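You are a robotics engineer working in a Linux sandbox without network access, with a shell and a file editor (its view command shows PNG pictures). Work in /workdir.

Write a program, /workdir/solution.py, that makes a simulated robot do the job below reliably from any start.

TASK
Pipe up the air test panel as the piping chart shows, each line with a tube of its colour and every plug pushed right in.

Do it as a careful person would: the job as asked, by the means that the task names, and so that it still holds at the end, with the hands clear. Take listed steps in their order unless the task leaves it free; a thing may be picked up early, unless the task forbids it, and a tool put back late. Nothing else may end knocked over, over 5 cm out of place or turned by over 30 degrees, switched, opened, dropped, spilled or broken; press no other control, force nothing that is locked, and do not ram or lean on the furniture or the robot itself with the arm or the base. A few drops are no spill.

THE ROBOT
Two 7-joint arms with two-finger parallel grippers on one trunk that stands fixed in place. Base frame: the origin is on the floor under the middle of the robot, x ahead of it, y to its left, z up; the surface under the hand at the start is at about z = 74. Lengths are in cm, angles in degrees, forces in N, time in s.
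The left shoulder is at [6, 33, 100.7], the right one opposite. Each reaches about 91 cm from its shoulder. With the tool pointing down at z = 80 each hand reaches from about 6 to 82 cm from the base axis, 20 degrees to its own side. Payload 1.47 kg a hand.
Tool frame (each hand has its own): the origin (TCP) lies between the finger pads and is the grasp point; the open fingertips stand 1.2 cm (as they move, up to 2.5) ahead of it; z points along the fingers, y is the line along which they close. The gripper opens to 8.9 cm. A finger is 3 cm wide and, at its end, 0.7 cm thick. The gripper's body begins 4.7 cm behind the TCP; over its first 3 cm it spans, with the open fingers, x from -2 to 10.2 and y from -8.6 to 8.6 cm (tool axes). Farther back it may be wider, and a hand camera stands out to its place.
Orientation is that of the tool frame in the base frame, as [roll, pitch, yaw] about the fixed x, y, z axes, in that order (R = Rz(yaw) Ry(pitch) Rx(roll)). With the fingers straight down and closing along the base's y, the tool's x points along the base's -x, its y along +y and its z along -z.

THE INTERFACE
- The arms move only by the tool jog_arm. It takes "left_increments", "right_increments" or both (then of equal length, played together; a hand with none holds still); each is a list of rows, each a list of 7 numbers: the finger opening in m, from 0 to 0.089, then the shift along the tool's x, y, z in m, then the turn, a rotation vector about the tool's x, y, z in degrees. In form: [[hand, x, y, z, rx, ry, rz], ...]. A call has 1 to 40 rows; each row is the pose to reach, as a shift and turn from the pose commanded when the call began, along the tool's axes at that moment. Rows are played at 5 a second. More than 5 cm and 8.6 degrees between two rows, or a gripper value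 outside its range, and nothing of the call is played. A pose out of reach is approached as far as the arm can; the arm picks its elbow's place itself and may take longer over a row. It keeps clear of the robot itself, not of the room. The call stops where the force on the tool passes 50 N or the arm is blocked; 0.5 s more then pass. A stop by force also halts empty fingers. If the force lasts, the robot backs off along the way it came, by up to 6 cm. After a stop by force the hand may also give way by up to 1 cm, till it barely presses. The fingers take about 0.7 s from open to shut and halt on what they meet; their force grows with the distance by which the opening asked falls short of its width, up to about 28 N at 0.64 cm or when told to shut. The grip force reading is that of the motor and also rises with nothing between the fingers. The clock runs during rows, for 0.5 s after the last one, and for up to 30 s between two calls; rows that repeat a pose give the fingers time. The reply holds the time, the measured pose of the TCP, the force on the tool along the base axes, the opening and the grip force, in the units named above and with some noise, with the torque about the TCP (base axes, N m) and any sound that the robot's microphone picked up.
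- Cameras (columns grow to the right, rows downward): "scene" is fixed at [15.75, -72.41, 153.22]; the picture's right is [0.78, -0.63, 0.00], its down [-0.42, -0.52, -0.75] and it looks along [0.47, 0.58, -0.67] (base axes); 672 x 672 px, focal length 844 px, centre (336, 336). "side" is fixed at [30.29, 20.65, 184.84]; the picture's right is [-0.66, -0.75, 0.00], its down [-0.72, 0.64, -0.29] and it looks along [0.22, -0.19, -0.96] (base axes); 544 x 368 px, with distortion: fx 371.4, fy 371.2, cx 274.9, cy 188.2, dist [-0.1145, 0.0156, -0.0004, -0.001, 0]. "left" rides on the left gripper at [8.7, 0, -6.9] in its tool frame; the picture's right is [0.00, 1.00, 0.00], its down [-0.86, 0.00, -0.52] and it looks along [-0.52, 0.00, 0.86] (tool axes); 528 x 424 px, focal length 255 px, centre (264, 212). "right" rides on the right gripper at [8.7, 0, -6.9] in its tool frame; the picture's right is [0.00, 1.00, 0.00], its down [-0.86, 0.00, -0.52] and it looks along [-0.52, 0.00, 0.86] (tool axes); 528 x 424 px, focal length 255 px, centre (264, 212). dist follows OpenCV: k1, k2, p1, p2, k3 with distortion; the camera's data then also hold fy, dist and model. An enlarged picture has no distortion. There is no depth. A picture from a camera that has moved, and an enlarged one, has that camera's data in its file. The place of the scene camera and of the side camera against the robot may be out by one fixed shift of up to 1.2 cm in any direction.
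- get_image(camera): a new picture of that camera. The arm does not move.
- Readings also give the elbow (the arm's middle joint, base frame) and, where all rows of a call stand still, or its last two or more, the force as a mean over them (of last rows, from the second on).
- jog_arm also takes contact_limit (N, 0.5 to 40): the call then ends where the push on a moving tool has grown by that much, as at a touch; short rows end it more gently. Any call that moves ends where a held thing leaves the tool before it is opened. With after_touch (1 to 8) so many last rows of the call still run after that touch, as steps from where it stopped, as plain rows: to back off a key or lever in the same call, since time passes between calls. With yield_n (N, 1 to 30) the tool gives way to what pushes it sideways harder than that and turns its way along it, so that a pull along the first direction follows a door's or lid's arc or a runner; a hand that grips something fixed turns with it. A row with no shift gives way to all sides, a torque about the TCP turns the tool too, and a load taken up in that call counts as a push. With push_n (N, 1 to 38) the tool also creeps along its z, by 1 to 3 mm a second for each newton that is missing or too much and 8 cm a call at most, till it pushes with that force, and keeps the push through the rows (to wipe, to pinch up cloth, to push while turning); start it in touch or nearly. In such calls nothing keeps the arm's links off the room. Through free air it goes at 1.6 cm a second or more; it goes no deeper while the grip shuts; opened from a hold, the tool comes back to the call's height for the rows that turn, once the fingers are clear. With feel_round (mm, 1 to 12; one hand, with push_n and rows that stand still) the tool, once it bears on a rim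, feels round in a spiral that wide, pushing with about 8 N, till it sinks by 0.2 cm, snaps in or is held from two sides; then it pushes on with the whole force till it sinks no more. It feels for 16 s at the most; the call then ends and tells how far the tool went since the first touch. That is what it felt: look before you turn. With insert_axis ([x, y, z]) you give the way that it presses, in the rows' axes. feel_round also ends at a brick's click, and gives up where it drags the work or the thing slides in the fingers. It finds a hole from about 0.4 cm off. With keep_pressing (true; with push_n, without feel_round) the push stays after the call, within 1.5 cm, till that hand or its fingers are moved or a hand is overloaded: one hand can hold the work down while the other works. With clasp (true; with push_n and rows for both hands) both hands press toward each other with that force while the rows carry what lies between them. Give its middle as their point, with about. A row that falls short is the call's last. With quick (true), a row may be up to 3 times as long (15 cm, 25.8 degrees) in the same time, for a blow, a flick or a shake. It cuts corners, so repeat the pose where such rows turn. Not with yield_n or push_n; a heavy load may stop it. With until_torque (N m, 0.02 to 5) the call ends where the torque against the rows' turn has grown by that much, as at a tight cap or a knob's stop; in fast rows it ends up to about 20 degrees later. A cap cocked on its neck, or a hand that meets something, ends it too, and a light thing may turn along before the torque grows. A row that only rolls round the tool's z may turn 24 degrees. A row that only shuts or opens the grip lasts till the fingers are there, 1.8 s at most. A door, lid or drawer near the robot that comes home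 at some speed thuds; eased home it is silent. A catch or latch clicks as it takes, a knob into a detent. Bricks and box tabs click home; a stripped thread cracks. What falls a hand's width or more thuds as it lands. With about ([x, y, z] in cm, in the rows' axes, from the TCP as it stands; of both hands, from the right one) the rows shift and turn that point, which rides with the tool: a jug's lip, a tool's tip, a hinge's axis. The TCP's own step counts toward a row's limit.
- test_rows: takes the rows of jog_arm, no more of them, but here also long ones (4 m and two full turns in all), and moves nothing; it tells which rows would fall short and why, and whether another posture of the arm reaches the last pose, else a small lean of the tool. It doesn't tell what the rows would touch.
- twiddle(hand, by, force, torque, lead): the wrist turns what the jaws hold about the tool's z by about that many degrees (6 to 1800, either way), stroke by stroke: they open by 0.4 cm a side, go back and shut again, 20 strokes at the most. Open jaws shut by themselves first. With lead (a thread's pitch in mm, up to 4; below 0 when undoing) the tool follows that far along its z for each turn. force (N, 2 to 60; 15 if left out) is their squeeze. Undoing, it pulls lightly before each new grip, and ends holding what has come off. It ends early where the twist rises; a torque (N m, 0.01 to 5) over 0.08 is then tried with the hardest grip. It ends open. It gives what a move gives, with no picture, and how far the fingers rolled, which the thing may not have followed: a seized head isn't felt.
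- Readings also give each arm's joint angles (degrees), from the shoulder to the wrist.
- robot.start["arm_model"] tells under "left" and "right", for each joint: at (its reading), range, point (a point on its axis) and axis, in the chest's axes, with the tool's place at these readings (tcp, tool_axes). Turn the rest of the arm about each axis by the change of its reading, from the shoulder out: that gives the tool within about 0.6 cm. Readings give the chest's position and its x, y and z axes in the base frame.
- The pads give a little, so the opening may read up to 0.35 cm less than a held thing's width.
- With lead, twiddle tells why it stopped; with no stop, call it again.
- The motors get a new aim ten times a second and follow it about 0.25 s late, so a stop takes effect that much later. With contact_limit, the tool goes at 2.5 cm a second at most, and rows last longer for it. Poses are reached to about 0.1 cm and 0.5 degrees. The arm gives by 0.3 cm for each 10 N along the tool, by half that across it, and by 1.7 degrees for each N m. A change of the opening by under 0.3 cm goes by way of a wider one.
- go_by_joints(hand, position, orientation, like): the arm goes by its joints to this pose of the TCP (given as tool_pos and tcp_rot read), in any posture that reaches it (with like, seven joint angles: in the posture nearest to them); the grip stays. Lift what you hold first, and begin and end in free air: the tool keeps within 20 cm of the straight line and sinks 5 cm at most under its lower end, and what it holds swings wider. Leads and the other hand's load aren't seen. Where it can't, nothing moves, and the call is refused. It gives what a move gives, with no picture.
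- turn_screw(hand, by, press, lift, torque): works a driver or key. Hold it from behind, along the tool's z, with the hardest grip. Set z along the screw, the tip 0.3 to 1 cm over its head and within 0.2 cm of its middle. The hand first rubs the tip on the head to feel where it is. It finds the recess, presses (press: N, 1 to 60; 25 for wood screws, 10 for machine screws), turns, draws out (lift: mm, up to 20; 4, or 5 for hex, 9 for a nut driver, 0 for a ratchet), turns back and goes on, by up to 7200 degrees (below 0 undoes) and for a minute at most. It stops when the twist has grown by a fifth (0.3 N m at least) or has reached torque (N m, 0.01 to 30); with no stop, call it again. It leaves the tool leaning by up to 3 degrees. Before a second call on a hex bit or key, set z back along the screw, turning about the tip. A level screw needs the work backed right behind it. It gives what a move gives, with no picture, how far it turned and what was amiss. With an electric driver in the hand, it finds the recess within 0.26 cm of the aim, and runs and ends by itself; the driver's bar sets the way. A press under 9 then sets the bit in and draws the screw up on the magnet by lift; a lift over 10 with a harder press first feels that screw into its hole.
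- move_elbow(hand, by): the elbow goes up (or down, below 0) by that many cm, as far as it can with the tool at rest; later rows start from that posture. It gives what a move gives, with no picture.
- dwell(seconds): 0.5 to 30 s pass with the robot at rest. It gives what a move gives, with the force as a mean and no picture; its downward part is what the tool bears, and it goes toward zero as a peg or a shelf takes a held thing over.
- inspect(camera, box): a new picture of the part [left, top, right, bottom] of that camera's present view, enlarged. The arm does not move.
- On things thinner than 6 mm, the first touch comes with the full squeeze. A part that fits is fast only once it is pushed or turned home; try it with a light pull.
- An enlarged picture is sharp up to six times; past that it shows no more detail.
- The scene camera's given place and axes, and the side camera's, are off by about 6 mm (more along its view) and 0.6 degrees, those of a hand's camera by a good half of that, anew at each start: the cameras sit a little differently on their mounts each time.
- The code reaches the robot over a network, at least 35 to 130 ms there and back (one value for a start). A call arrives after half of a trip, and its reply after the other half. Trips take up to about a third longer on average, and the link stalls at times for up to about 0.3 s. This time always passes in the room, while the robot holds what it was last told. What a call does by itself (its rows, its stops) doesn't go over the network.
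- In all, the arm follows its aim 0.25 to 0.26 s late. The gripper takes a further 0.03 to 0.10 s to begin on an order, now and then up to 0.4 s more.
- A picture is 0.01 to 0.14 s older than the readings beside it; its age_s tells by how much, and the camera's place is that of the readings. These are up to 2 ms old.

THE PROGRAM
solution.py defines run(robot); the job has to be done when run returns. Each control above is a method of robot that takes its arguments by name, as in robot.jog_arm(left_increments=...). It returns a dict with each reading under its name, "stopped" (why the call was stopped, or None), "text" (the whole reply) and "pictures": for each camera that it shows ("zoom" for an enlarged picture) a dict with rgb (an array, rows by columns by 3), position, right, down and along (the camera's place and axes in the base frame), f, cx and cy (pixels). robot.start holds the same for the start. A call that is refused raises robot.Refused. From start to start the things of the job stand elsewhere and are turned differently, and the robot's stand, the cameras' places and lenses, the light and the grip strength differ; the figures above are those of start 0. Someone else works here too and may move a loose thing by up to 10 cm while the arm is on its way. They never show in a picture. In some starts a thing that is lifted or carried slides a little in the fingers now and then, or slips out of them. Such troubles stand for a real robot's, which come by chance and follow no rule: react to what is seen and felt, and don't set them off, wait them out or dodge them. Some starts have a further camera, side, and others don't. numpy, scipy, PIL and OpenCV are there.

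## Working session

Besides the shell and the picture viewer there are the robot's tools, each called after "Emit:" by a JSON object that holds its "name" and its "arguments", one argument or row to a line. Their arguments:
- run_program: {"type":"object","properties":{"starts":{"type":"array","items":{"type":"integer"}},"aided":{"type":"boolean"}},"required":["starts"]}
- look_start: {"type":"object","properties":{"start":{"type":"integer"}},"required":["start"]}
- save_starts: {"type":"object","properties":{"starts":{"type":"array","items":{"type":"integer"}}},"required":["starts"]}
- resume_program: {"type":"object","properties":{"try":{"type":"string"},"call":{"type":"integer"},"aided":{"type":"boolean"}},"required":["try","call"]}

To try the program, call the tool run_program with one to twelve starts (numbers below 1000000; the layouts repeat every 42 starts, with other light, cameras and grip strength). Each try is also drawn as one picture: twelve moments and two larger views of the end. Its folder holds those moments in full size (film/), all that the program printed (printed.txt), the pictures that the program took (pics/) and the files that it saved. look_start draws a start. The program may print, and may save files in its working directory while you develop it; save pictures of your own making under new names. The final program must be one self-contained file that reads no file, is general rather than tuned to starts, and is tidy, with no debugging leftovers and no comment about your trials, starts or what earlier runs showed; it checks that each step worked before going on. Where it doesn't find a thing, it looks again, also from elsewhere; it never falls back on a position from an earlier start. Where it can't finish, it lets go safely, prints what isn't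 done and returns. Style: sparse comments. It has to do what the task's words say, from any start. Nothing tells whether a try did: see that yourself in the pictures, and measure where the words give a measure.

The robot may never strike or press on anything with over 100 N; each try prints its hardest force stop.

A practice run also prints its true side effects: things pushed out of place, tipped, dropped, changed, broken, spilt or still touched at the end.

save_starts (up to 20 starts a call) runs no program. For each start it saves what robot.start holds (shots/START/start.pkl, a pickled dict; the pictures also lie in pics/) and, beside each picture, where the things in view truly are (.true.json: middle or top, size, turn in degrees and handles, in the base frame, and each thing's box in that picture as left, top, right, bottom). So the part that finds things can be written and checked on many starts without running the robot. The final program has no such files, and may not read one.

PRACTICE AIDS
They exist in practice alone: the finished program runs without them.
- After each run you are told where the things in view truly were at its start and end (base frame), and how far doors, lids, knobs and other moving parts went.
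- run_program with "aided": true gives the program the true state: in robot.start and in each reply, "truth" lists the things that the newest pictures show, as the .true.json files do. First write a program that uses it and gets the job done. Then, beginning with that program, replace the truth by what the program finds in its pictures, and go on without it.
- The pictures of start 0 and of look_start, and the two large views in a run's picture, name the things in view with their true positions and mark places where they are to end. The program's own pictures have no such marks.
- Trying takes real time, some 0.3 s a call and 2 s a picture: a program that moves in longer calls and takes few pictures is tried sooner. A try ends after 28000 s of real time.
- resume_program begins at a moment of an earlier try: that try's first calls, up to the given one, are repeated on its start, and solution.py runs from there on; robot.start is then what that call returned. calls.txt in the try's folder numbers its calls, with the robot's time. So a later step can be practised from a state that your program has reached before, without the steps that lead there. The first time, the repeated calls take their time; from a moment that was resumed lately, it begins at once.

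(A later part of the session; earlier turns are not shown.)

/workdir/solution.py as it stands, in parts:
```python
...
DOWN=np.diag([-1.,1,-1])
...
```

```bash
cd /workdir; mkdir -p src; cat > src/a_base.py <<'E'
"""Pipes up the air test panel. Lengths are in cm, angles in degrees, forces in N."""
import cv2
import numpy as np
from scipy.optimize import least_squares
from scipy.spatial.transform import Rotation
import pickle, time, traceback  #DBG
np.set_printoptions(precision=2, suppress=True, linewidth=200, legacy='1.25')  #DBG
LOG = []  #DBG
def log(*a):  #DBG
    if LOG: print(*a, file=LOG[0], flush=True)  #DBG

# The piping chart, and the ports by their distance to the right of the regulator's.
CHART = (
    ("black", "REGULATOR OUT", "VALVE IN"),
    ("white", "PRESS UP", "VALVE A"),
    ("blue", "PRESS DOWN", "VALVE B"),
    ("white", "VALVE C", "GATE OPEN"),
    ("blue", "VALVE D", "GATE SHUT"),
    ("red", "VALVE E", "EJECTOR AIR"),
    ("yellow", "CUP", "EJECTOR VAC"),
)
PORTS = {
    "REGULATOR OUT": 0.0, "PRESS DOWN": 9.0, "PRESS UP": 20.0, "VALVE IN": 28.5, "VALVE A": 32.9,
    "VALVE B": 37.3, "VALVE C": 41.7, "VALVE D": 46.1, "VALVE E": 50.5, "CUP": 57.0,
    "GATE SHUT": 63.0, "GATE OPEN": 70.0, "EJECTOR VAC": 76.0, "EJECTOR AIR": 80.5,
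}
COLOURS = ("black", "white", "blue", "red", "yellow")
TABLE_Z = 74.0
PORT_HEIGHT = 4.8

# A plug along its axis, from its middle: collar, coloured sleeve, metal stem.
REAR, SLEEVE_REAR, SLEEVE_FRONT, TIP = -2.3, -1.9, 0.7, 2.3
SLEEVE_R, STEM_R, TUBE_R = 0.7, 0.4, 0.3

FINGER_REACH, FINGER_HALF_WIDTH, FINGER_THICK, WIDE_OPEN = 2.5, 1.5, 0.7, 8.9
CAMERA_PLACE = np.array([8.7, 0.0, -6.9])
CAMERA_AXES = np.array([[0, 1, 0], [-0.856, 0, -0.517], [-0.517, 0, 0.856]]).T
TILT = 15.0
UP = np.array([0.0, 0.0, 1.0])


class Stuck(Exception):
    """The job cannot go on."""


# ---------------------------------------------------------------- geometry

def vec(*values):
    return np.array(values, float)


def norm(v):
    return np.linalg.norm(v, axis=-1)


def unit(v):
    return v / (norm(v)[..., None] + 1e-12)


def ramp(x, low, high):
    return np.clip((x - low) / (high - low), 0, 1)


def wrap(angle):
    return (angle + 180) % 360 - 180


def euler(order, angles):
    return Rotation.from_euler(order, angles, degrees=True).as_matrix()


def turn_of(matrix):
    return Rotation.from_matrix(matrix).as_rotvec(degrees=True)


def turned(rotvec):
    return Rotation.from_rotvec(rotvec, degrees=True).as_matrix()


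def heading_axes(yaw, pitch=0.0):
    """Columns: ahead, left and up of something that points this way."""
    return euler("yz", [-pitch, yaw])


def attitude(yaw=0.0, tilt=TILT, roll=0.0):
    """Fingers down and leaning ahead by tilt; at roll 0 the camera is on the leading side."""
    return heading_axes(yaw, tilt) @ np.diag([1.0, -1, -1]) @ euler("z", roll)


def sample(image, pixels, outside=0.0):
    pixels = np.asarray(pixels, np.float32) - 0.5
    shape = pixels.shape[:-1]
    flat = pixels.reshape(-1, 2)
    grid = np.resize(flat, (-(-len(flat) // 256), 256, 2))
    out = cv2.remap(image, grid[..., 0], grid[..., 1], cv2.INTER_LINEAR,
                    borderMode=cv2.BORDER_CONSTANT, borderValue=(outside,) * 4)
    return out.reshape(-1, *image.shape[2:])[:len(flat)].reshape(shape + image.shape[2:])


class View:
    """A picture with its camera; mount is the camera's offset from where it is said to be."""

    def __init__(self, picture, mount=np.zeros(6)):
        self.rgb = picture["rgb"]
        self.f = picture["f"]
        self.centre = vec(picture["cx"], picture["cy"])
        self.said = (np.array(picture["position"], float),
                     np.array([picture[k] for k in ("right", "down", "along")], float).T)
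        self.remount(mount)

    def remount(self, mount):
        place, axes = self.said
        self.place = place + axes @ mount[:3]
        self.axes = axes @ turned(mount[3:])

    def depth(self, points):
        return (points - self.place) @ self.axes[:, 2]

    def project(self, points):
        local = (np.asarray(points) - self.place) @ self.axes
        return self.centre + self.f * local[..., :2] / np.maximum(local[..., 2:], 0.1)

    def shows(self, points, margin=0):
        pixels = self.project(points)
        return ((pixels > margin) & (pixels < vec(*self.rgb.shape[1::-1]) - margin)).all(-1)

    def at_height(self, points, z):
        """Where the rays through these points meet a level plane."""
        rays = points - self.place
        return self.place + rays * (z - self.place[2]) / rays[..., 2:]


# ---------------------------------------------------------------- arms

class Hand:
    ELBOW_OUT = 39.0

    def __init__(self, robot, side):
        self.robot, self.side = robot, side
        self.sign = 1 if side == "left" else -1
        self.shoulder = vec(6, 33 * self.sign, 100.7)
        self.mount = np.zeros(6)
        self.read(robot.start)
        self.rebase()
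        self.opening = min(self.gap, WIDE_OPEN)

    def read(self, reply):
        side = self.side
        self.pos = vec(*reply[side + "_tool_pos"])
        self.rot = euler("xyz", reply[side + "_tcp_rot"])
        self.gap = reply[side + "_finger_gap"]
        self.force = vec(*reply.get(side + "_mean force", reply[side + "_contact_force"]))
        self.elbow = vec(*reply[side + "_elbow"])
        self.stopped = reply["stopped"]
        self.heard = str(reply.get("heard", ""))
        self.reply = reply  #DBG
        extra = {k: str(v)[:160] for k, v in reply.items() if v is not None and not k.startswith(('left_', 'right_', 'chest', 'left joints', 'right joints', 'stopped in', 'text', 'pictures', 'clock', 'truth', 'arm_model', 'stops so', 'hardest'))}  #DBG
        log('    .', reply['clock'], side[0], self.pos, reply[side + '_tcp_rot'], 'F', self.force, 'gap', self.gap, 'el', self.elbow[1], np.round(reply[side + '_joint angles']).astype(int), ('EXTRA ' + str(extra)) if extra else '')  #DBG

    def rebase(self):
        self.aim_pos, self.aim_rot = self.pos.copy(), self.rot.copy()

    def follow(self, poses, opening=None, step=3.0, hold=0, free=True, **options):
        """Jogs through (position, rotation) poses; False if the arm was stopped on the way."""
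        if opening is not None:
            self.opening = opening
        path, (pos, rot) = [], (self.aim_pos, self.aim_rot)
        for to_pos, to_rot in poses:
            turn = turn_of(to_rot @ rot.T)
            count = int(max(norm(to_pos - pos) / step, norm(turn) / 7.5)) + 1
            path += [(pos + (to_pos - pos) * k / count, turned(turn * k / count) @ rot)
                     for k in range(1, count + 1)]
            pos, rot = to_pos, to_rot
        path += path[-1:] * hold
        for first in range(0, len(path), 40):
            part = path[first:first + 40]
            rows = [[self.opening / 100, *((p - self.aim_pos) @ self.aim_rot / 100),
                     *turn_of(self.aim_rot.T @ r)] for p, r in part]
            options[self.side + "_increments"] = np.array(rows).tolist()
            self.read(self.robot.jog_arm(**options))
            self.aim_pos, self.aim_rot = part[-1]
            short = (norm(self.pos - self.aim_pos) > 0.5
                     or norm(turn_of(self.rot.T @ self.aim_rot)) > 1.5)
            if self.stopped or (free and short):
                self.rebase()
            if self.stopped:
                return False
        return True

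    def move(self, pos=None, rot=None, **options):
        pose = (self.aim_pos if pos is None else pos, self.aim_rot if rot is None else rot)
        return self.follow([pose], **options)

    def tuck_elbow(self):
        if self.elbow[1] * self.sign > self.ELBOW_OUT:
            try:
                self.read(self.robot.move_elbow(hand=self.side, by=15))
            except self.robot.Refused as e:
                log('elbow refused', e)  #DBG
                pass

    def travel(self, pos, rot):
        """An empty hand's long move through free air, ending with the elbow upright."""
        wrist = pos - 24 * rot[:, 2] - self.shoulder
        bearing = np.degrees(np.arctan2(wrist[1], wrist[0]))
        yaw = np.degrees(np.arctan2(rot[1, 0], rot[0, 0]))
        like = [-self.sign * bearing, 10, 0, 125, 0, 35, self.sign * wrap(yaw - bearing)]
        try:
            self.read(self.robot.go_by_joints(
                hand=self.side, position=pos.tolist(), like=[float(a) for a in like],
                orientation=Rotation.from_matrix(rot).as_euler("xyz", degrees=True).tolist()))
            self.rebase()
        except self.robot.Refused as e:
            log('travel refused', pos, e)  #DBG
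            start_pos, start_rot = self.aim_pos, self.aim_rot
            turn = turn_of(rot @ start_rot.T)
            count = int(max(norm(pos - start_pos) / 10, norm(turn) / 20)) + 1
            for share in np.arange(1, count + 1) / count:
                if not self.move(start_pos + (pos - start_pos) * share, turned(turn * share) @ start_rot):
                    break
                self.tuck_elbow()
        return norm(self.pos - pos) < 1 and norm(turn_of(self.rot.T @ rot)) < 3

    def camera_pose(self, place, rot):
        """The tool pose that puts the camera at this place."""
        return place - rot @ CAMERA_PLACE, rot

    def picture(self, box=None):
        if box is None:
            reply = self.robot.get_image(camera=self.side)
        else:
            reply = self.robot.inspect(camera=self.side, box=[int(round(b)) for b in box])
        view = View(next(iter(reply["pictures"].values())), self.mount)
        view.gap = self.gap
        Hand.count = getattr(Hand, 'count', 0) + 1; view.n = Hand.count; view.truth = reply.get('truth')  #DBG
        if LOG: pickle.dump(dict(n=view.n, side=self.side, mount=self.mount, gap=self.gap, pos=self.pos, rot=self.rot, truth=view.truth, tag=traceback.extract_stack()[-4:-1].__repr__()), LOG[1]); LOG[1].flush()  #DBG
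        return view

    def look_at(self, point, zoom):
        local = ((point - self.pos) @ self.rot - CAMERA_PLACE) @ CAMERA_AXES - self.mount[:3]
        half = vec(264, 212)
        middle = np.clip(half + 255 * local[:2] / local[2], half / zoom, 2 * half - half / zoom)
        return self.picture([*(middle - half / zoom), *(middle + half / zoom)])


E
cat > src/b_panel.py <<'E'
# ---------------------------------------------------------------- the panel

class Panel:
    """The row of ports: the first one's mouth, and the way in."""

    def __init__(self, origin, yaw=0.0):
        self.origin, self.yaw = np.array(origin, float), yaw
        self.axes = heading_axes(yaw)
        self.inward = self.axes[:, 0]
        self.table = self.origin[2] - PORT_HEIGHT

    def port(self, name):
        return self.origin - PORTS[name] * self.axes[:, 1]

    def local(self, points):
        return (points - self.origin) @ self.axes

    def before(self, along, back, height):
        """A point by its distance along the row, in front of it, and over the table."""
        return self.origin + self.axes @ vec(-back, -along, height - PORT_HEIGHT)


def upright_circle(count):
    angles = np.arange(count) * 2 * np.pi / count
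    return np.stack([0 * angles, np.cos(angles), np.sin(angles)], -1)


def blueness(view):
    rgb = view.rgb.astype(np.float32)
    return np.maximum(rgb[..., 2] - 0.5 * (rgb[..., 0] + rgb[..., 1]), 0)


def ring_likeness(view, blue, points):
    circle = upright_circle(10)
    ring, hole, around = (sample(blue, view.project(points[..., None, :] + r * circle))
                          for r in (0.6, 0.15, 1.25))
    return np.sort(ring, -1)[..., :7].mean(-1) - 0.4 * hole.mean(-1) - 0.8 * around.mean(-1)


def find_row(views):
    """The panel whose ports best explain the blue rings in these views, or None."""
    cell = 0.25
    xs, ys = np.arange(45, 90, cell), np.arange(-75, 70, cell)
    grid = np.stack(np.meshgrid(xs, ys, [TABLE_Z + PORT_HEIGHT], indexing="ij"), -1)[:, :, 0]
    rings = np.max([ring_likeness(view, blueness(view), grid) for view in views], 0)
    rings = cv2.dilate(np.clip(rings, 0, 40).astype(np.float32), np.ones((5, 3), np.uint8))
    rings = cv2.GaussianBlur(rings, (0, 0), 1)
    best, found = 0, None
    for yaw in np.arange(-12, 12.1, 0.5):
        shifts = np.outer(list(PORTS.values()), heading_axes(yaw)[:2, 1]) / cell
        each = np.array([cv2.warpAffine(rings, np.float32([[1, 0, dy], [0, 1, dx]]), rings.shape[::-1])
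                         for dx, dy in shifts])
        total = np.sqrt(each).sum(0)
        i, j = np.unravel_index(total.argmax(), total.shape)
        if total[i, j] > best and (each[:, i, j] > 4).sum() >= 10:
            best, found = total[i, j], Panel(grid[i, j], yaw)
            keep = each[:, i, j]  #DBG
    if found: log('row', found.origin, found.yaw, keep.round())  #DBG
    return found


def measure_ring(view, guess, search=1.2):
    """The pixel of the middle of the port's hole near guess, or None."""
    if not view.shows(guess, 20):
        return None
    steps = np.arange(-search, search + 0.01, 0.08)
    tried = guess + np.stack(np.meshgrid([0], steps, steps), -1).reshape(-1, 3)
    likeness = ring_likeness(view, blueness(view), tried)
    if likeness.max() < 10:
        return None
    middle = tried[likeness.argmax()]
    light = view.rgb.astype(np.float32) @ np.float32([0.2, 0.5, 0.3])
    circle, radii = upright_circle(32), np.arange(0.2, 0.665, 0.01)
    terms = np.c_[np.ones(32), circle[:, 1:], circle[:, 1] ** 2 - 0.5, circle[:, 1] * circle[:, 2]]
    for _ in range(3):
        spokes = sample(light, view.project(middle + circle[:, None] * radii[:, None]))
        level = (np.median(spokes[:, :8]) + np.median(spokes[:, -14:].max(1))) / 2
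        cross = (spokes > level).argmax(1)
        good = np.flatnonzero(cross)
        if len(good) < 26:
            return None
        after, before = spokes[good, cross[good]], spokes[good, cross[good] - 1]
        edge = radii[cross[good]] - 0.01 * (after - level) / (after - before)
        fit = np.linalg.lstsq(terms[good], edge, rcond=None)[0]
        middle = middle + vec(0, fit[1], fit[2])
    if np.std(terms[good] @ fit - edge) > 0.022 or not 0.39 < fit[0] < 0.5:
        return None
    return view.project(middle)


def adjust(panel, hands, sightings):
    """Fits the panel's place and both cameras' mounts to (hand, view, ports, pixels) sightings."""
    start = np.r_[np.zeros(12), panel.origin[:2], TABLE_Z + PORT_HEIGHT, panel.yaw]
    spread = np.r_[[0.3] * 12, 3, 3, 0.05, 3]

    def misses(x):
        trial, out = Panel(x[12:15], x[15]), []
        for hand, view, names, pixels in sightings:
            view.remount(x[:12].reshape(2, 6)[hands.index(hand)])
            ports = np.array([trial.port(name) for name in names])
            out.append((view.project(ports) - pixels) * view.depth(ports)[:, None] / view.f)
        return np.concatenate(out).ravel()

    x = least_squares(lambda x: np.r_[misses(x) / 0.025, (x - start) / spread], start, loss="soft_l1").x
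    for hand, mount in zip(hands, x[:12].reshape(2, 6)):
        hand.mount = mount
    log('adjust', x[12:].round(3).tolist(), x[:12], 'rms', np.std(misses(x)).round(4), 'max', np.abs(misses(x)).max().round(3), [len(s[2]) for s in sightings])  #DBG
    return Panel(x[12:15], x[15]), np.median(np.abs(misses(x)))


def locate_panel(hands):
    """Finds the ports, and calibrates the hand cameras on them while the hands turn round."""
    panel = None
    for x, y, z, tilt in ((44, 19, 100, 15), (42, 25, 95, 25), (48, 16, 104, 5)):
        for hand in hands:
            hand.move(vec(x, hand.sign * y - 4, z), attitude(0, tilt, 180), opening=WIDE_OPEN)
            hand.tuck_elbow()
        panel = find_row([hand.picture([left, 60, left + 280, 285]) for hand in hands for left in (0, 248)])
        if panel:
            break
    else:
        raise Stuck("the panel was not found")

    sightings = []

    def sight(hand, along, zoom):
        view = hand.look_at(panel.before(along, 0, PORT_HEIGHT), zoom)
        seen = {name: measure_ring(view, panel.port(name)) for name in PORTS}
        seen = {name: pixel for name, pixel in seen.items() if pixel is not None}
        if seen:
            sightings.append((hand, view, list(seen), np.array(list(seen.values()))))

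    def sight_from(stations, roll):
        for hand in hands:
            for outward, back, height, tilt, zoom in stations:
                along = 24 - outward if hand.sign > 0 else 58 + outward
                pose = hand.camera_pose(panel.before(along, back, height), attitude(panel.yaw, tilt, roll))
                if norm(turn_of(hand.rot.T @ pose[1])) > 90:
                    hand.travel(vec(min(pose[0][0], 50), pose[0][1] + 6 * hand.sign, panel.table + 24),
                                attitude())
                hand.move(*pose, hold=2)
                sight(hand, along, zoom)
                hand.tuck_elbow()

    sight_from(((0, 19, 15, 25, 1.5), (0, 15, 25, 0, 1.7)), 180)
    for stations in (((0, 11, 22, 45, 1.5), (12, 11, 19, 50, 1.4)),
                     ((6, 13, 22, 50, 1.5), (16, 12, 23, 45, 1.6))):
        sight_from(stations, 0)
        if sightings:
            panel, miss = adjust(panel, hands, sightings)
            if miss < 0.03 and all(sum(s[0] is hand and len(s[2]) > 1 for s in sightings) >= 4 for hand in hands):
                return panel
    if len(sightings) < 5:
        raise Stuck("the ports could not be measured")
    return panel


E
cat > w/e.py <<'E'
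def run(robot):
    LOG.extend([open('log.txt','w'),open('views.pkl','wb')])
    hands=[Hand(robot,'left'),Hand(robot,'right')]
    panel=locate_panel(hands)
    pickle.dump((panel.origin,panel.yaw),open('panel.pkl','wb'))
    for hand,along in zip(hands,(16,60)):
        hand.travel(*hand.camera_pose(panel.before(along,11,38),attitude(panel.yaw,10)))
    for hand in hands:
        for box in ([0,0,272,218],[256,0,528,218],[0,100,528,424]): log(hand.picture(box).rgb.shape)
    L=hands[0]
    for g in (1.4,2.5,3.2):
        L.move(opening=g,hold=1); L.picture()
E
cat src/a_base.py src/b_panel.py w/e.py > solution.py
```

```text
(no output)
```

Emit:
{"name": "run_program", "arguments": {
  "starts": [2,5,6,7,8,14,17,21,33,34,38,41],
  "aided": true
}}

```text
start 2: the program ran to its end; ended at 46 s after 40 calls; force stops 0; side effects: none; picture: runs/011_start2/film.png
truly, at the start (base frame, cm): black air tube middle [55.3, 21.1, 74.4]; black plug middle [66.7, 17.8, 74.7], turned -119.0 degrees; black plug middle [64.5, 13.1, 74.7], turned -120.0 degrees; white air tube middle [46.2, 36.5, 74.4]; white plug middle [58.3, 37.9, 74.7], turned -93.0 degrees; white plug middle [57.6, 34.1, 74.7], turned -89.0 degrees; blue air tube middle [56.0, -6.8, 74.4]; blue plug middle [67.2, -2.5, 74.7], turned -81.0 degrees; blue plug middle [68.0, -7.2, 74.7], turned -81.0 degrees; white air tube middle [50.1, -17.1, 74.4]; white plug middle [59.9, -10.3, 74.7], turned -67.0 degrees; white plug middle [61.9, -14.7, 74.7], turned -67.0 degrees; blue air tube middle [42.4, 18.2, 74.8]; blue plug middle [51.6, 25.5, 75.3], turned 137.0 degrees; blue plug middle [52.6, 23.1, 74.7], turned 107.0 degrees; red air tube middle [54.0, -25.0, 74.4]
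truly, at the end (base frame, cm): black air tube middle [55.3, 21.1, 74.4]; black plug middle [66.7, 17.8, 74.7], turned -119.0 degrees; black plug middle [64.5, 13.1, 74.7], turned -120.0 degrees; white air tube middle [46.2, 36.5, 74.4]; white plug middle [58.3, 37.9, 74.7], turned -93.0 degrees; white plug middle [57.6, 34.1, 74.7], turned -89.0 degrees; blue air tube middle [56.0, -6.8, 74.4]; blue plug middle [67.2, -2.5, 74.7], turned -81.0 degrees; blue plug middle [68.0, -7.2, 74.7], turned -81.0 degrees; white air tube middle [50.1, -17.1, 74.4]; white plug middle [59.9, -10.3, 74.7], turned -67.0 degrees; white plug middle [61.9, -14.7, 74.7], turned -67.0 degrees; blue air tube middle [42.4, 18.2, 74.8]; blue plug middle [51.6, 25.5, 75.3], turned 137.0 degrees; blue plug middle [52.6, 23.1, 74.7], turned 107.0 degrees; red air tube middle [54.0, -25.0, 74.4]

start 5: the program ran to its end; ended at 48 s after 40 calls; force stops 0; side effects: none; picture: runs/011_start5/film.png
truly, at the start (base frame, cm): black air tube middle [52.6, 10.8, 74.4]; black plug middle [62.6, 17.4, 74.7], turned -68.0 degrees; black plug middle [64.5, 13.0, 74.7], turned -68.0 degrees; white air tube middle [49.3, 41.3, 74.4]; white plug middle [61.3, 40.7, 74.7], turned -105.0 degrees; white plug middle [60.0, 36.0, 74.7], turned -105.0 degrees; blue air tube middle [52.5, -15.1, 74.9]; blue plug middle [57.8, -5.1, 74.7], turned 162.0 degrees; blue plug middle [60.1, -6.4, 74.9], turned 131.0 degrees; white air tube middle [50.3, -15.3, 74.9]; white plug middle [62.0, -18.3, 74.7], turned -117.0 degrees; white plug middle [59.4, -23.2, 74.7], turned -119.0 degrees; blue air tube middle [48.4, 19.5, 74.4]; blue plug middle [58.0, 26.8, 74.7], turned -64.0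 degrees; blue plug middle [60.1, 22.5, 74.7], turned -64.0 degrees; red air tube middle [48.3, -24.4, 74.4]
truly, at the end (base frame, cm): black air tube middle [52.6, 10.8, 74.4]; black plug middle [62.6, 17.4, 74.7], turned -68.0 degrees; black plug middle [64.5, 13.0, 74.7], turned -68.0 degrees; white air tube middle [49.3, 41.3, 74.4]; white plug middle [61.3, 40.7, 74.7], turned -105.0 degrees; white plug middle [60.0, 36.0, 74.7], turned -105.0 degrees; blue air tube middle [52.5, -15.1, 74.9]; blue plug middle [57.8, -5.1, 74.7], turned 162.0 degrees; blue plug middle [60.1, -6.4, 74.9], turned 131.0 degrees; white air tube middle [50.3, -15.3, 74.9]; white plug middle [62.0, -18.3, 74.7], turned -117.0 degrees; white plug middle [59.4, -23.2, 74.7], turned -119.0 degrees; blue air tube middle [48.4, 19.5, 74.4]; blue plug middle [58.0, 26.8, 74.7], turned -64.0 degrees; blue plug middle [60.1, 22.5, 74.7], turned -64.0 degrees; red air tube middle [48.3, -24.4, 74.4]

start 6: the program ran to its end; ended at 45 s after 40 calls; force stops 0; side effects: none; picture: runs/011_start6/film.png
truly, at the start (base frame, cm): black air tube middle [52.2, 6.1, 74.4]; black plug middle [62.9, 11.5, 74.7], turned -74.0 degrees; black plug middle [64.1, 6.9, 74.7], turned -74.0 degrees; white air tube middle [49.1, 33.6, 74.4]; white plug middle [60.9, 36.0, 74.7], turned -90.0 degrees; white plug middle [60.9, 31.2, 74.7], turned -90.0 degrees; blue air tube middle [53.0, -10.8, 74.9]; blue plug middle [64.4, -14.1, 74.7], turned -117.0 degrees; blue plug middle [63.1, -16.9, 75.2], turned -110.0 degrees; white air tube middle [48.0, -22.7, 74.5]; white plug middle [58.4, -16.4, 74.7], turned -71.0 degrees; white plug middle [60.0, -22.0, 74.7],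 turned -74.0 degrees; blue air tube middle [53.0, 27.6, 74.4]; blue plug middle [65.3, 26.3, 74.7], turned -125.0 degrees; blue plug middle [62.5, 22.4, 74.7], turned -125.0 degrees; red air tube middle [42.1, -27.7, 74.4]
truly, at the end (base frame, cm): black air tube middle [52.2, 6.1, 74.4]; black plug middle [62.9, 11.5, 74.7], turned -74.0 degrees; black plug middle [64.1, 6.9, 74.7], turned -74.0 degrees; white air tube middle [49.1, 33.6, 74.4]; white plug middle [60.9, 36.0, 74.7], turned -90.0 degrees; white plug middle [60.9, 31.2, 74.7], turned -90.0 degrees; blue air tube middle [53.0, -10.8, 74.9]; blue plug middle [64.4, -14.1, 74.7], turned -117.0 degrees; blue plug middle [63.1, -16.9, 75.2], turned -110.0 degrees; white air tube middle [48.0, -22.7, 74.5]; white plug middle [58.4, -16.4, 74.7], turned -71.0 degrees; white plug middle [60.0, -22.0, 74.7], turned -74.0 degrees; blue air tube middle [53.0, 27.6, 74.4]; blue plug middle [65.3, 26.3, 74.7], turned -125.0 degrees; blue plug middle [62.5, 22.4, 74.7], turned -125.0 degrees; red air tube middle [42.1, -27.7, 74.4]

start 7: the program ran to its end; ended at 51 s after 48 calls; force stops 0; side effects: none; picture: runs/011_start7/film.png
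truly, at the start (base frame, cm): black air tube middle [35.0, -6.2, 74.4]; black plug middle [46.9, -5.0, 74.7], turned -96.0 degrees; black plug middle [46.4, -9.7, 74.7], turned -96.0 degrees; white air tube middle [44.8, 22.6, 74.4]; white plug middle [56.7, 21.1, 74.7], turned -109.0 degrees; white plug middle [55.2, 16.5, 74.7], turned -109.0 degrees; blue air tube middle [42.7, -17.2, 74.4]; blue plug middle [54.7, -17.3, 74.7], turned -102.0 degrees; blue plug middle [53.7, -22.0, 74.7], turned -102.0 degrees; white air tube middle [36.4, -33.2, 74.4]; white plug middle [46.4, -26.6, 74.7], turned -68.0 degrees; white plug middle [48.2, -31.0, 74.7], turned -68.0 degrees; blue air tube middle [37.4, 5.0, 74.4]; blue plug middle [48.4, 9.7, 74.7], turned -79.0 degrees; blue plug middle [49.4, 5.0, 74.7], turned -79.0 degrees; red air tube middle [44.8, -37.7, 74.4]
truly, at the end (base frame, cm): black air tube middle [35.0, -6.2, 74.4]; black plug middle [46.9, -5.0, 74.7], turned -96.0 degrees; black plug middle [46.4, -9.7, 74.7], turned -96.0 degrees; white air tube middle [44.8, 22.6, 74.4]; white plug middle [56.7, 21.1, 74.7], turned -109.0 degrees; white plug middle [55.2, 16.5, 74.7], turned -109.0 degrees; blue air tube middle [42.7, -17.2, 74.4]; blue plug middle [54.7, -17.3, 74.7], turned -102.0 degrees; blue plug middle [53.7, -22.0, 74.7], turned -102.0 degrees; white air tube middle [36.4, -33.2, 74.4]; white plug middle [46.4, -26.6, 74.7], turned -68.0 degrees; white plug middle [48.2, -31.0, 74.7], turned -68.0 degrees; blue air tube middle [37.4, 5.0, 74.4]; blue plug middle [48.4, 9.7, 74.7], turned -79.0 degrees; blue plug middle [49.4, 5.0, 74.7], turned -79.0 degrees; red air tube middle [44.8, -37.7, 74.4]

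start 8: the program ran to its end; ended at 44 s after 40 calls; force stops 0; side effects: none; picture: runs/011_start8/film.png
truly, at the start (base frame, cm): black air tube middle [43.6, 16.4, 74.9]; black plug middle [53.9, 11.6, 74.8], turned 72.0 degrees; black plug middle [50.9, 7.4, 74.7], turned 33.0 degrees; white air tube middle [37.0, 29.7, 74.5]; white plug middle [47.8, 33.8, 74.9], turned 118.0 degrees; white plug middle [48.4, 30.6, 74.7], turned 88.0 degrees; blue air tube middle [42.5, -3.3, 75.2]; blue plug middle [53.0, -7.7, 74.7], turned 75.0 degrees; blue plug middle [51.1, -11.0, 74.8], turned 41.0 degrees; white air tube middle [34.6, -17.5, 74.4]; white plug middle [46.6, -16.1, 74.7], turned -95.0 degrees; white plug middle [46.2, -20.9, 74.7], turned -95.0 degrees; blue air tube middle [38.6, 18.6, 74.6]; blue plug middle [50.0, 22.2, 74.7], turned -81.0 degrees; blue plug middle [50.1, 20.4, 74.7], turned -72.0 degrees; red air tube middle [31.1, -26.8, 74.4]
truly, at the end (base frame, cm): black air tube middle [43.6, 16.4, 74.9]; black plug middle [53.9, 11.6, 74.8], turned 72.0 degrees; black plug middle [50.9, 7.4, 74.7], turned 33.0 degrees; white air tube middle [37.0, 29.7, 74.5]; white plug middle [47.8, 33.8, 74.9], turned 118.0 degrees; white plug middle [48.4, 30.6, 74.7], turned 88.0 degrees; blue air tube middle [42.5, -3.3, 75.2]; blue plug middle [53.0, -7.7, 74.7], turned 75.0 degrees; blue plug middle [51.1, -11.0, 74.8], turned 41.0 degrees; white air tube middle [34.6, -17.5, 74.4]; white plug middle [46.6, -16.1, 74.7], turned -95.0 degrees; white plug middle [46.2, -20.9, 74.7], turned -95.0 degrees; blue air tube middle [38.6, 18.6, 74.6]; blue plug middle [50.0, 22.2, 74.7], turned -81.0 degrees; blue plug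 middle [50.1, 20.4, 74.7], turned -72.0 degrees; red air tube middle [31.1, -26.8, 74.4]

start 14: the program ran to its end; ended at 43 s after 40 calls; force stops 0; side effects: none; picture: runs/011_start14/film.png
truly, at the start (base frame, cm): black air tube middle [30.8, 1.5, 74.4]; black plug middle [42.8, 0.7, 74.7], turned -105.0 degrees; black plug middle [41.5, -3.9, 74.7], turned -105.0 degrees; white air tube middle [37.0, 17.5, 74.4]; white plug middle [44.9, 26.5, 74.7], turned -53.0 degrees; white plug middle [47.8, 22.7, 74.7], turned -53.0 degrees; blue air tube middle [35.0, -18.4, 74.6]; blue plug middle [46.8, -18.6, 74.7], turned -101.0 degrees; blue plug middle [46.4, -22.2, 74.7], turned -99.0 degrees; white air tube middle [29.0, -32.4, 74.4]; white plug middle [39.5, -26.6, 74.7], turned -72.0 degrees; white plug middle [40.9, -31.1, 74.7], turned -72.0 degrees; blue air tube middle [40.7, 4.9, 74.8]; blue plug middle [52.2, 7.4, 74.7], turned -87.0 degrees; blue plug middle [52.4, 2.6, 74.7], turned -87.0 degrees; red air tube middle [38.2, -48.0, 74.4]
truly, at the end (base frame, cm): black air tube middle [30.8, 1.5, 74.4]; black plug middle [42.8, 0.7, 74.7], turned -105.0 degrees; black plug middle [41.5, -3.9, 74.7], turned -105.0 degrees; white air tube middle [37.0, 17.5, 74.4]; white plug middle [44.9, 26.5, 74.7], turned -53.0 degrees; white plug middle [47.8, 22.7, 74.7], turned -53.0 degrees; blue air tube middle [35.0, -18.4, 74.6]; blue plug middle [46.8, -18.6, 74.7], turned -101.0 degrees; blue plug middle [46.4, -22.2, 74.7], turned -99.0 degrees; white air tube middle [29.0, -32.4, 74.4]; white plug middle [39.5, -26.6, 74.7], turned -72.0 degrees; white plug middle [40.9, -31.1, 74.7], turned -72.0 degrees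; blue air tube middle [40.7, 4.9, 74.8]; blue plug middle [52.2, 7.4, 74.7], turned -87.0 degrees; blue plug middle [52.4, 2.6, 74.7], turned -87.0 degrees; red air tube middle [38.2, -48.0, 74.4]

start 17: the program ran to its end; ended at 42 s after 39 calls; force stops 0; side effects: none; picture: runs/011_start17/film.png
truly, at the start (base frame, cm): black air tube middle [45.9, 7.9, 74.9]; black plug middle [57.8, 8.2, 74.7], turned -102.0 degrees; black plug middle [56.8, 3.4, 74.7], turned -101.0 degrees; white air tube middle [43.8, 20.7, 74.4]; white plug middle [54.6, 26.0, 74.7], turned -75.0 degrees; white plug middle [55.8, 21.4, 74.7], turned -75.0 degrees; blue air tube middle [37.1, -14.4, 74.9]; blue plug middle [48.8, -15.6, 74.7], turned -106.0 degrees; blue plug middle [48.5, -16.9, 75.3], turned -95.0 degrees; white air tube middle [44.1, -20.4, 74.4]; white plug middle [56.3, -18.6, 74.7], turned -107.0 degrees; white plug middle [54.8, -23.1, 74.7], turned -108.0 degrees; blue air tube middle [30.0, 7.2, 74.3]; blue plug middle [41.4, 10.8, 74.7], turned -84.0 degrees; blue plug middle [42.0, 6.1, 74.7], turned -84.0 degrees; red air tube middle [45.5, -43.8, 74.4]
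truly, at the end (base frame, cm): black air tube middle [45.9, 7.9, 74.9]; black plug middle [57.8, 8.2, 74.7], turned -102.0 degrees; black plug middle [56.8, 3.4, 74.7], turned -101.0 degrees; white air tube middle [43.8, 20.7, 74.4]; white plug middle [54.6, 26.0, 74.7], turned -75.0 degrees; white plug middle [55.8, 21.4, 74.7], turned -75.0 degrees; blue air tube middle [37.1, -14.4, 74.9]; blue plug middle [48.8, -15.6, 74.7], turned -106.0 degrees; blue plug middle [48.5, -16.9, 75.3], turned -95.0 degrees; white air tube middle [44.1, -20.4, 74.4]; white plug middle [56.3, -18.6, 74.7], turned -107.0 degrees; white plug middle [54.8, -23.1, 74.7], turned -108.0 degrees; blue air tube middle [30.0, 7.2, 74.3]; blue plug middle [41.4, 10.8, 74.7], turned -84.0 degrees; blue plug middle [42.0, 6.1, 74.7], turned -84.0 degrees; red air tube middle [45.5, -43.8, 74.4]

start 21: the program ran to its end; ended at 44 s after 39 calls; force stops 0; side effects: none; picture: runs/011_start21/film.png
truly, at the start (base frame, cm): black air tube middle [42.1, 4.3, 74.4]; black plug middle [54.1, 4.1, 74.7], turned -103.0 degrees; black plug middle [53.0, -0.6, 74.7], turned -103.0 degrees; white air tube middle [48.0, 15.6, 74.4]; white plug middle [57.1, 23.5, 74.7], turned -61.0 degrees; white plug middle [59.4, 19.3, 74.7], turned -61.0 degrees; blue air tube middle [47.8, -23.6, 74.4]; blue plug middle [58.2, -17.6, 74.7], turned -72.0 degrees; blue plug middle [59.7, -22.2, 74.7], turned -72.0 degrees; white air tube middle [45.2, -31.3, 74.6]; white plug middle [56.3, -26.7, 74.7], turned -77.0 degrees; white plug middle [56.6, -29.4, 74.7], turned -68.0 degrees; blue air tube middle [50.4, 2.9, 75.1]; blue plug middle [59.3, 11.0, 74.7], turned -65.0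 degrees; blue plug middle [61.2, 6.7, 74.7], turned -65.0 degrees; red air tube middle [46.8, -37.3, 74.6]
truly, at the end (base frame, cm): black air tube middle [42.1, 4.3, 74.4]; black plug middle [54.1, 4.1, 74.7], turned -103.0 degrees; black plug middle [53.0, -0.6, 74.7], turned -103.0 degrees; white air tube middle [48.0, 15.6, 74.4]; white plug middle [57.1, 23.5, 74.7], turned -61.0 degrees; white plug middle [59.4, 19.3, 74.7], turned -61.0 degrees; blue air tube middle [47.8, -23.6, 74.4]; blue plug middle [58.2, -17.6, 74.7], turned -72.0 degrees; blue plug middle [59.7, -22.2, 74.7], turned -72.0 degrees; white air tube middle [45.2, -31.3, 74.6]; white plug middle [56.3, -26.7, 74.7], turned -77.0 degrees; white plug middle [56.6, -29.4, 74.7], turned -68.0 degrees; blue air tube middle [50.4, 2.9, 75.1]; blue plug middle [59.3, 11.0, 74.7], turned -65.0 degrees; blue plug middle [61.2, 6.7, 74.7], turned -65.0 degrees; red air tube middle [46.8, -37.3, 74.6]

start 33: the program ran to its end; ended at 57 s after 49 calls; force stops 0; side effects: none; picture: runs/011_start33/film.png
truly, at the start (base frame, cm): black air tube middle [53.0, 12.5, 74.4]; black plug middle [64.3, 16.3, 74.7], turned -83.0 degrees; black plug middle [64.9, 11.5, 74.7], turned -83.0 degrees; white air tube middle [53.9, 39.1, 74.4]; white plug middle [65.3, 43.0, 74.7], turned -83.0 degrees; white plug middle [65.9, 38.2, 74.7], turned -83.0 degrees; blue air tube middle [49.5, -1.0, 74.9]; blue plug middle [60.9, -3.2, 74.7], turned 82.0 degrees; blue plug middle [58.7, -7.8, 74.8], turned 49.0 degrees; white air tube middle [45.1, -13.6, 74.4]; white plug middle [56.6, -10.1, 74.7], turned -84.0 degrees; white plug middle [57.1, -14.9, 74.7], turned -84.0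 degrees; blue air tube middle [49.0, 21.5, 74.4]; blue plug middle [59.8, 26.7, 74.7], turned -76.0 degrees; blue plug middle [61.0, 22.1, 74.7], turned -76.0 degrees; red air tube middle [50.0, -31.9, 74.4]
truly, at the end (base frame, cm): black air tube middle [53.0, 12.5, 74.4]; black plug middle [64.3, 16.3, 74.7], turned -83.0 degrees; black plug middle [64.9, 11.5, 74.7], turned -83.0 degrees; white air tube middle [53.9, 39.1, 74.4]; white plug middle [65.3, 43.0, 74.7], turned -83.0 degrees; white plug middle [65.9, 38.2, 74.7], turned -83.0 degrees; blue air tube middle [49.5, -1.0, 74.9]; blue plug middle [60.9, -3.2, 74.7], turned 82.0 degrees; blue plug middle [58.7, -7.8, 74.8], turned 49.0 degrees; white air tube middle [45.1, -13.6, 74.4]; white plug middle [56.6, -10.1, 74.7], turned -84.0 degrees; white plug middle [57.1, -14.9, 74.7], turned -84.0 degrees; blue air tube middle [49.0, 21.5, 74.4]; blue plug middle [59.8, 26.7, 74.7], turned -76.0 degrees; blue plug middle [61.0, 22.1, 74.7], turned -76.0 degrees; red air tube middle [50.0, -31.9, 74.4]

start 34: the program ran to its end; ended at 42 s after 39 calls; force stops 0; side effects: none; picture: runs/011_start34/film.png
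truly, at the start (base frame, cm): black air tube middle [35.3, 13.9, 74.5]; black plug middle [43.4, 24.1, 74.7], turned -52.0 degrees; black plug middle [48.3, 12.5, 74.7], turned -84.0 degrees; white air tube middle [42.9, 45.3, 74.4]; white plug middle [54.1, 41.1, 74.7], turned -122.0 degrees; white plug middle [51.6, 37.0, 74.7], turned -122.0 degrees; blue air tube middle [37.4, -6.3, 74.5]; blue plug middle [48.2, -10.0, 74.8], turned -118.0 degrees; blue plug middle [49.0, -6.9, 74.7], turned -86.0 degrees; white air tube middle [44.1, -10.4, 74.4]; white plug middle [56.0, -7.7, 74.7], turned -96.0 degrees; white plug middle [55.5, -12.5, 74.7], turned -96.0 degrees; blue air tube middle [46.7, 17.6, 74.4]; blue plug middle [58.8, 16.0, 74.7], turned -109.0 degrees; blue plug middle [56.7, 11.1, 74.7], turned -110.0 degrees; red air tube middle [42.8, -28.1, 74.4]
truly, at the end (base frame, cm): black air tube middle [35.3, 13.9, 74.5]; black plug middle [43.4, 24.1, 74.7], turned -52.0 degrees; black plug middle [48.3, 12.5, 74.7], turned -84.0 degrees; white air tube middle [42.9, 45.3, 74.4]; white plug middle [54.1, 41.1, 74.7], turned -122.0 degrees; white plug middle [51.6, 37.0, 74.7], turned -122.0 degrees; blue air tube middle [37.4, -6.3, 74.5]; blue plug middle [48.2, -10.0, 74.8], turned -118.0 degrees; blue plug middle [49.0, -6.9, 74.7], turned -86.0 degrees; white air tube middle [44.1, -10.4, 74.4]; white plug middle [56.0, -7.7, 74.7], turned -96.0 degrees; white plug middle [55.5, -12.5, 74.7], turned -96.0 degrees; blue air tube middle [46.7, 17.6, 74.4]; blue plug middle [58.8, 16.0, 74.7], turned -109.0 degrees; blue plug middle [56.7, 11.1, 74.7], turned -110.0 degrees; red air tube middle [42.8, -28.1, 74.4]

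start 38: the program ran to its end; ended at 46 s after 39 calls; force stops 0; side effects: none; picture: runs/011_start38/film.png
truly, at the start (base frame, cm): black air tube middle [55.6, 7.9, 74.6]; black plug middle [66.8, 11.6, 74.7], turned -83.0 degrees; black plug middle [67.4, 6.8, 74.7], turned -83.0 degrees; white air tube middle [53.8, 32.3, 74.4]; white plug middle [65.7, 30.6, 74.7], turned -110.0 degrees; white plug middle [64.0, 26.0, 74.7], turned -110.0 degrees; blue air tube middle [46.1, -5.0, 74.8]; blue plug middle [57.5, -5.3, 75.0], turned 96.0 degrees; blue plug middle [56.5, -10.1, 74.7], turned 57.0 degrees; white air tube middle [58.3, -29.9, 75.1]; white plug middle [67.0, -22.1, 74.7], turned 139.0 degrees; white plug middle [68.4, -24.4, 74.8], turned 111.0 degrees; blue air tube middle [46.0, 12.5, 74.4]; blue plug middle [57.7, 15.0, 74.7], turned -90.0 degrees; blue plug middle [57.8, 10.2, 74.7], turned -90.0 degrees; red air tube middle [54.4, -29.8, 74.8]
truly, at the end (base frame, cm): black air tube middle [55.6, 7.9, 74.6]; black plug middle [66.8, 11.6, 74.7], turned -83.0 degrees; black plug middle [67.4, 6.8, 74.7], turned -83.0 degrees; white air tube middle [53.8, 32.3, 74.4]; white plug middle [65.7, 30.6, 74.7], turned -110.0 degrees; white plug middle [64.0, 26.0, 74.7], turned -110.0 degrees; blue air tube middle [46.1, -5.0, 74.8]; blue plug middle [57.5, -5.3, 75.0], turned 96.0 degrees; blue plug middle [56.5, -10.1, 74.7], turned 57.0 degrees; white air tube middle [58.3, -29.9, 75.1]; white plug middle [67.0, -22.1, 74.7], turned 139.0 degrees; white plug middle [68.4, -24.4, 74.8], turned 111.0 degrees; blue air tube middle [46.0, 12.5, 74.4]; blue plug middle [57.7, 15.0, 74.7], turned -90.0 degrees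; blue plug middle [57.8, 10.2, 74.7], turned -90.0 degrees; red air tube middle [54.4, -29.8, 74.8]

start 41: the program ran to its end; ended at 45 s after 39 calls; force stops 0; side effects: none; picture: runs/011_start41/film.png
truly, at the start (base frame, cm): black air tube middle [35.3, 9.3, 74.4]; black plug middle [47.1, 11.4, 74.7], turned -91.0 degrees; black plug middle [47.0, 6.6, 74.7], turned -91.0 degrees; white air tube middle [34.5, 32.9, 74.4]; white plug middle [46.4, 34.6, 74.7], turned -93.0 degrees; white plug middle [46.1, 29.8, 74.7], turned -93.0 degrees; blue air tube middle [29.0, -8.4, 74.6]; blue plug middle [40.2, -5.0, 74.7], turned -83.0 degrees; blue plug middle [40.7, -6.9, 74.7], turned -74.0 degrees; white air tube middle [29.9, -15.7, 74.6]; white plug middle [41.6, -17.9, 74.7], turned -111.0 degrees; white plug middle [40.0, -22.1, 74.7], turned -110.0 degrees; blue air tube middle [37.4, 22.1, 74.4]; blue plug middle [49.4, 21.0, 74.7], turned -107.0 degrees; blue plug middle [48.0, 16.4, 74.7], turned -107.0 degrees; red air tube middle [40.6, -24.5, 74.4]
truly, at the end (base frame, cm): black air tube middle [35.3, 9.3, 74.4]; black plug middle [47.1, 11.4, 74.7], turned -91.0 degrees; black plug middle [47.0, 6.6, 74.7], turned -91.0 degrees; white air tube middle [34.5, 32.9, 74.4]; white plug middle [46.4, 34.6, 74.7], turned -93.0 degrees; white plug middle [46.1, 29.8, 74.7], turned -93.0 degrees; blue air tube middle [29.0, -8.4, 74.6]; blue plug middle [40.2, -5.0, 74.7], turned -83.0 degrees; blue plug middle [40.7, -6.9, 74.7], turned -74.0 degrees; white air tube middle [29.9, -15.7, 74.6]; white plug middle [41.6, -17.9, 74.7], turned -111.0 degrees; white plug middle [40.0, -22.1, 74.7], turned -110.0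 degrees; blue air tube middle [37.4, 22.1, 74.4]; blue plug middle [49.4, 21.0, 74.7], turned -107.0 degrees; blue plug middle [48.0, 16.4, 74.7], turned -107.0 degrees; red air tube middle [40.6, -24.5, 74.4]
```

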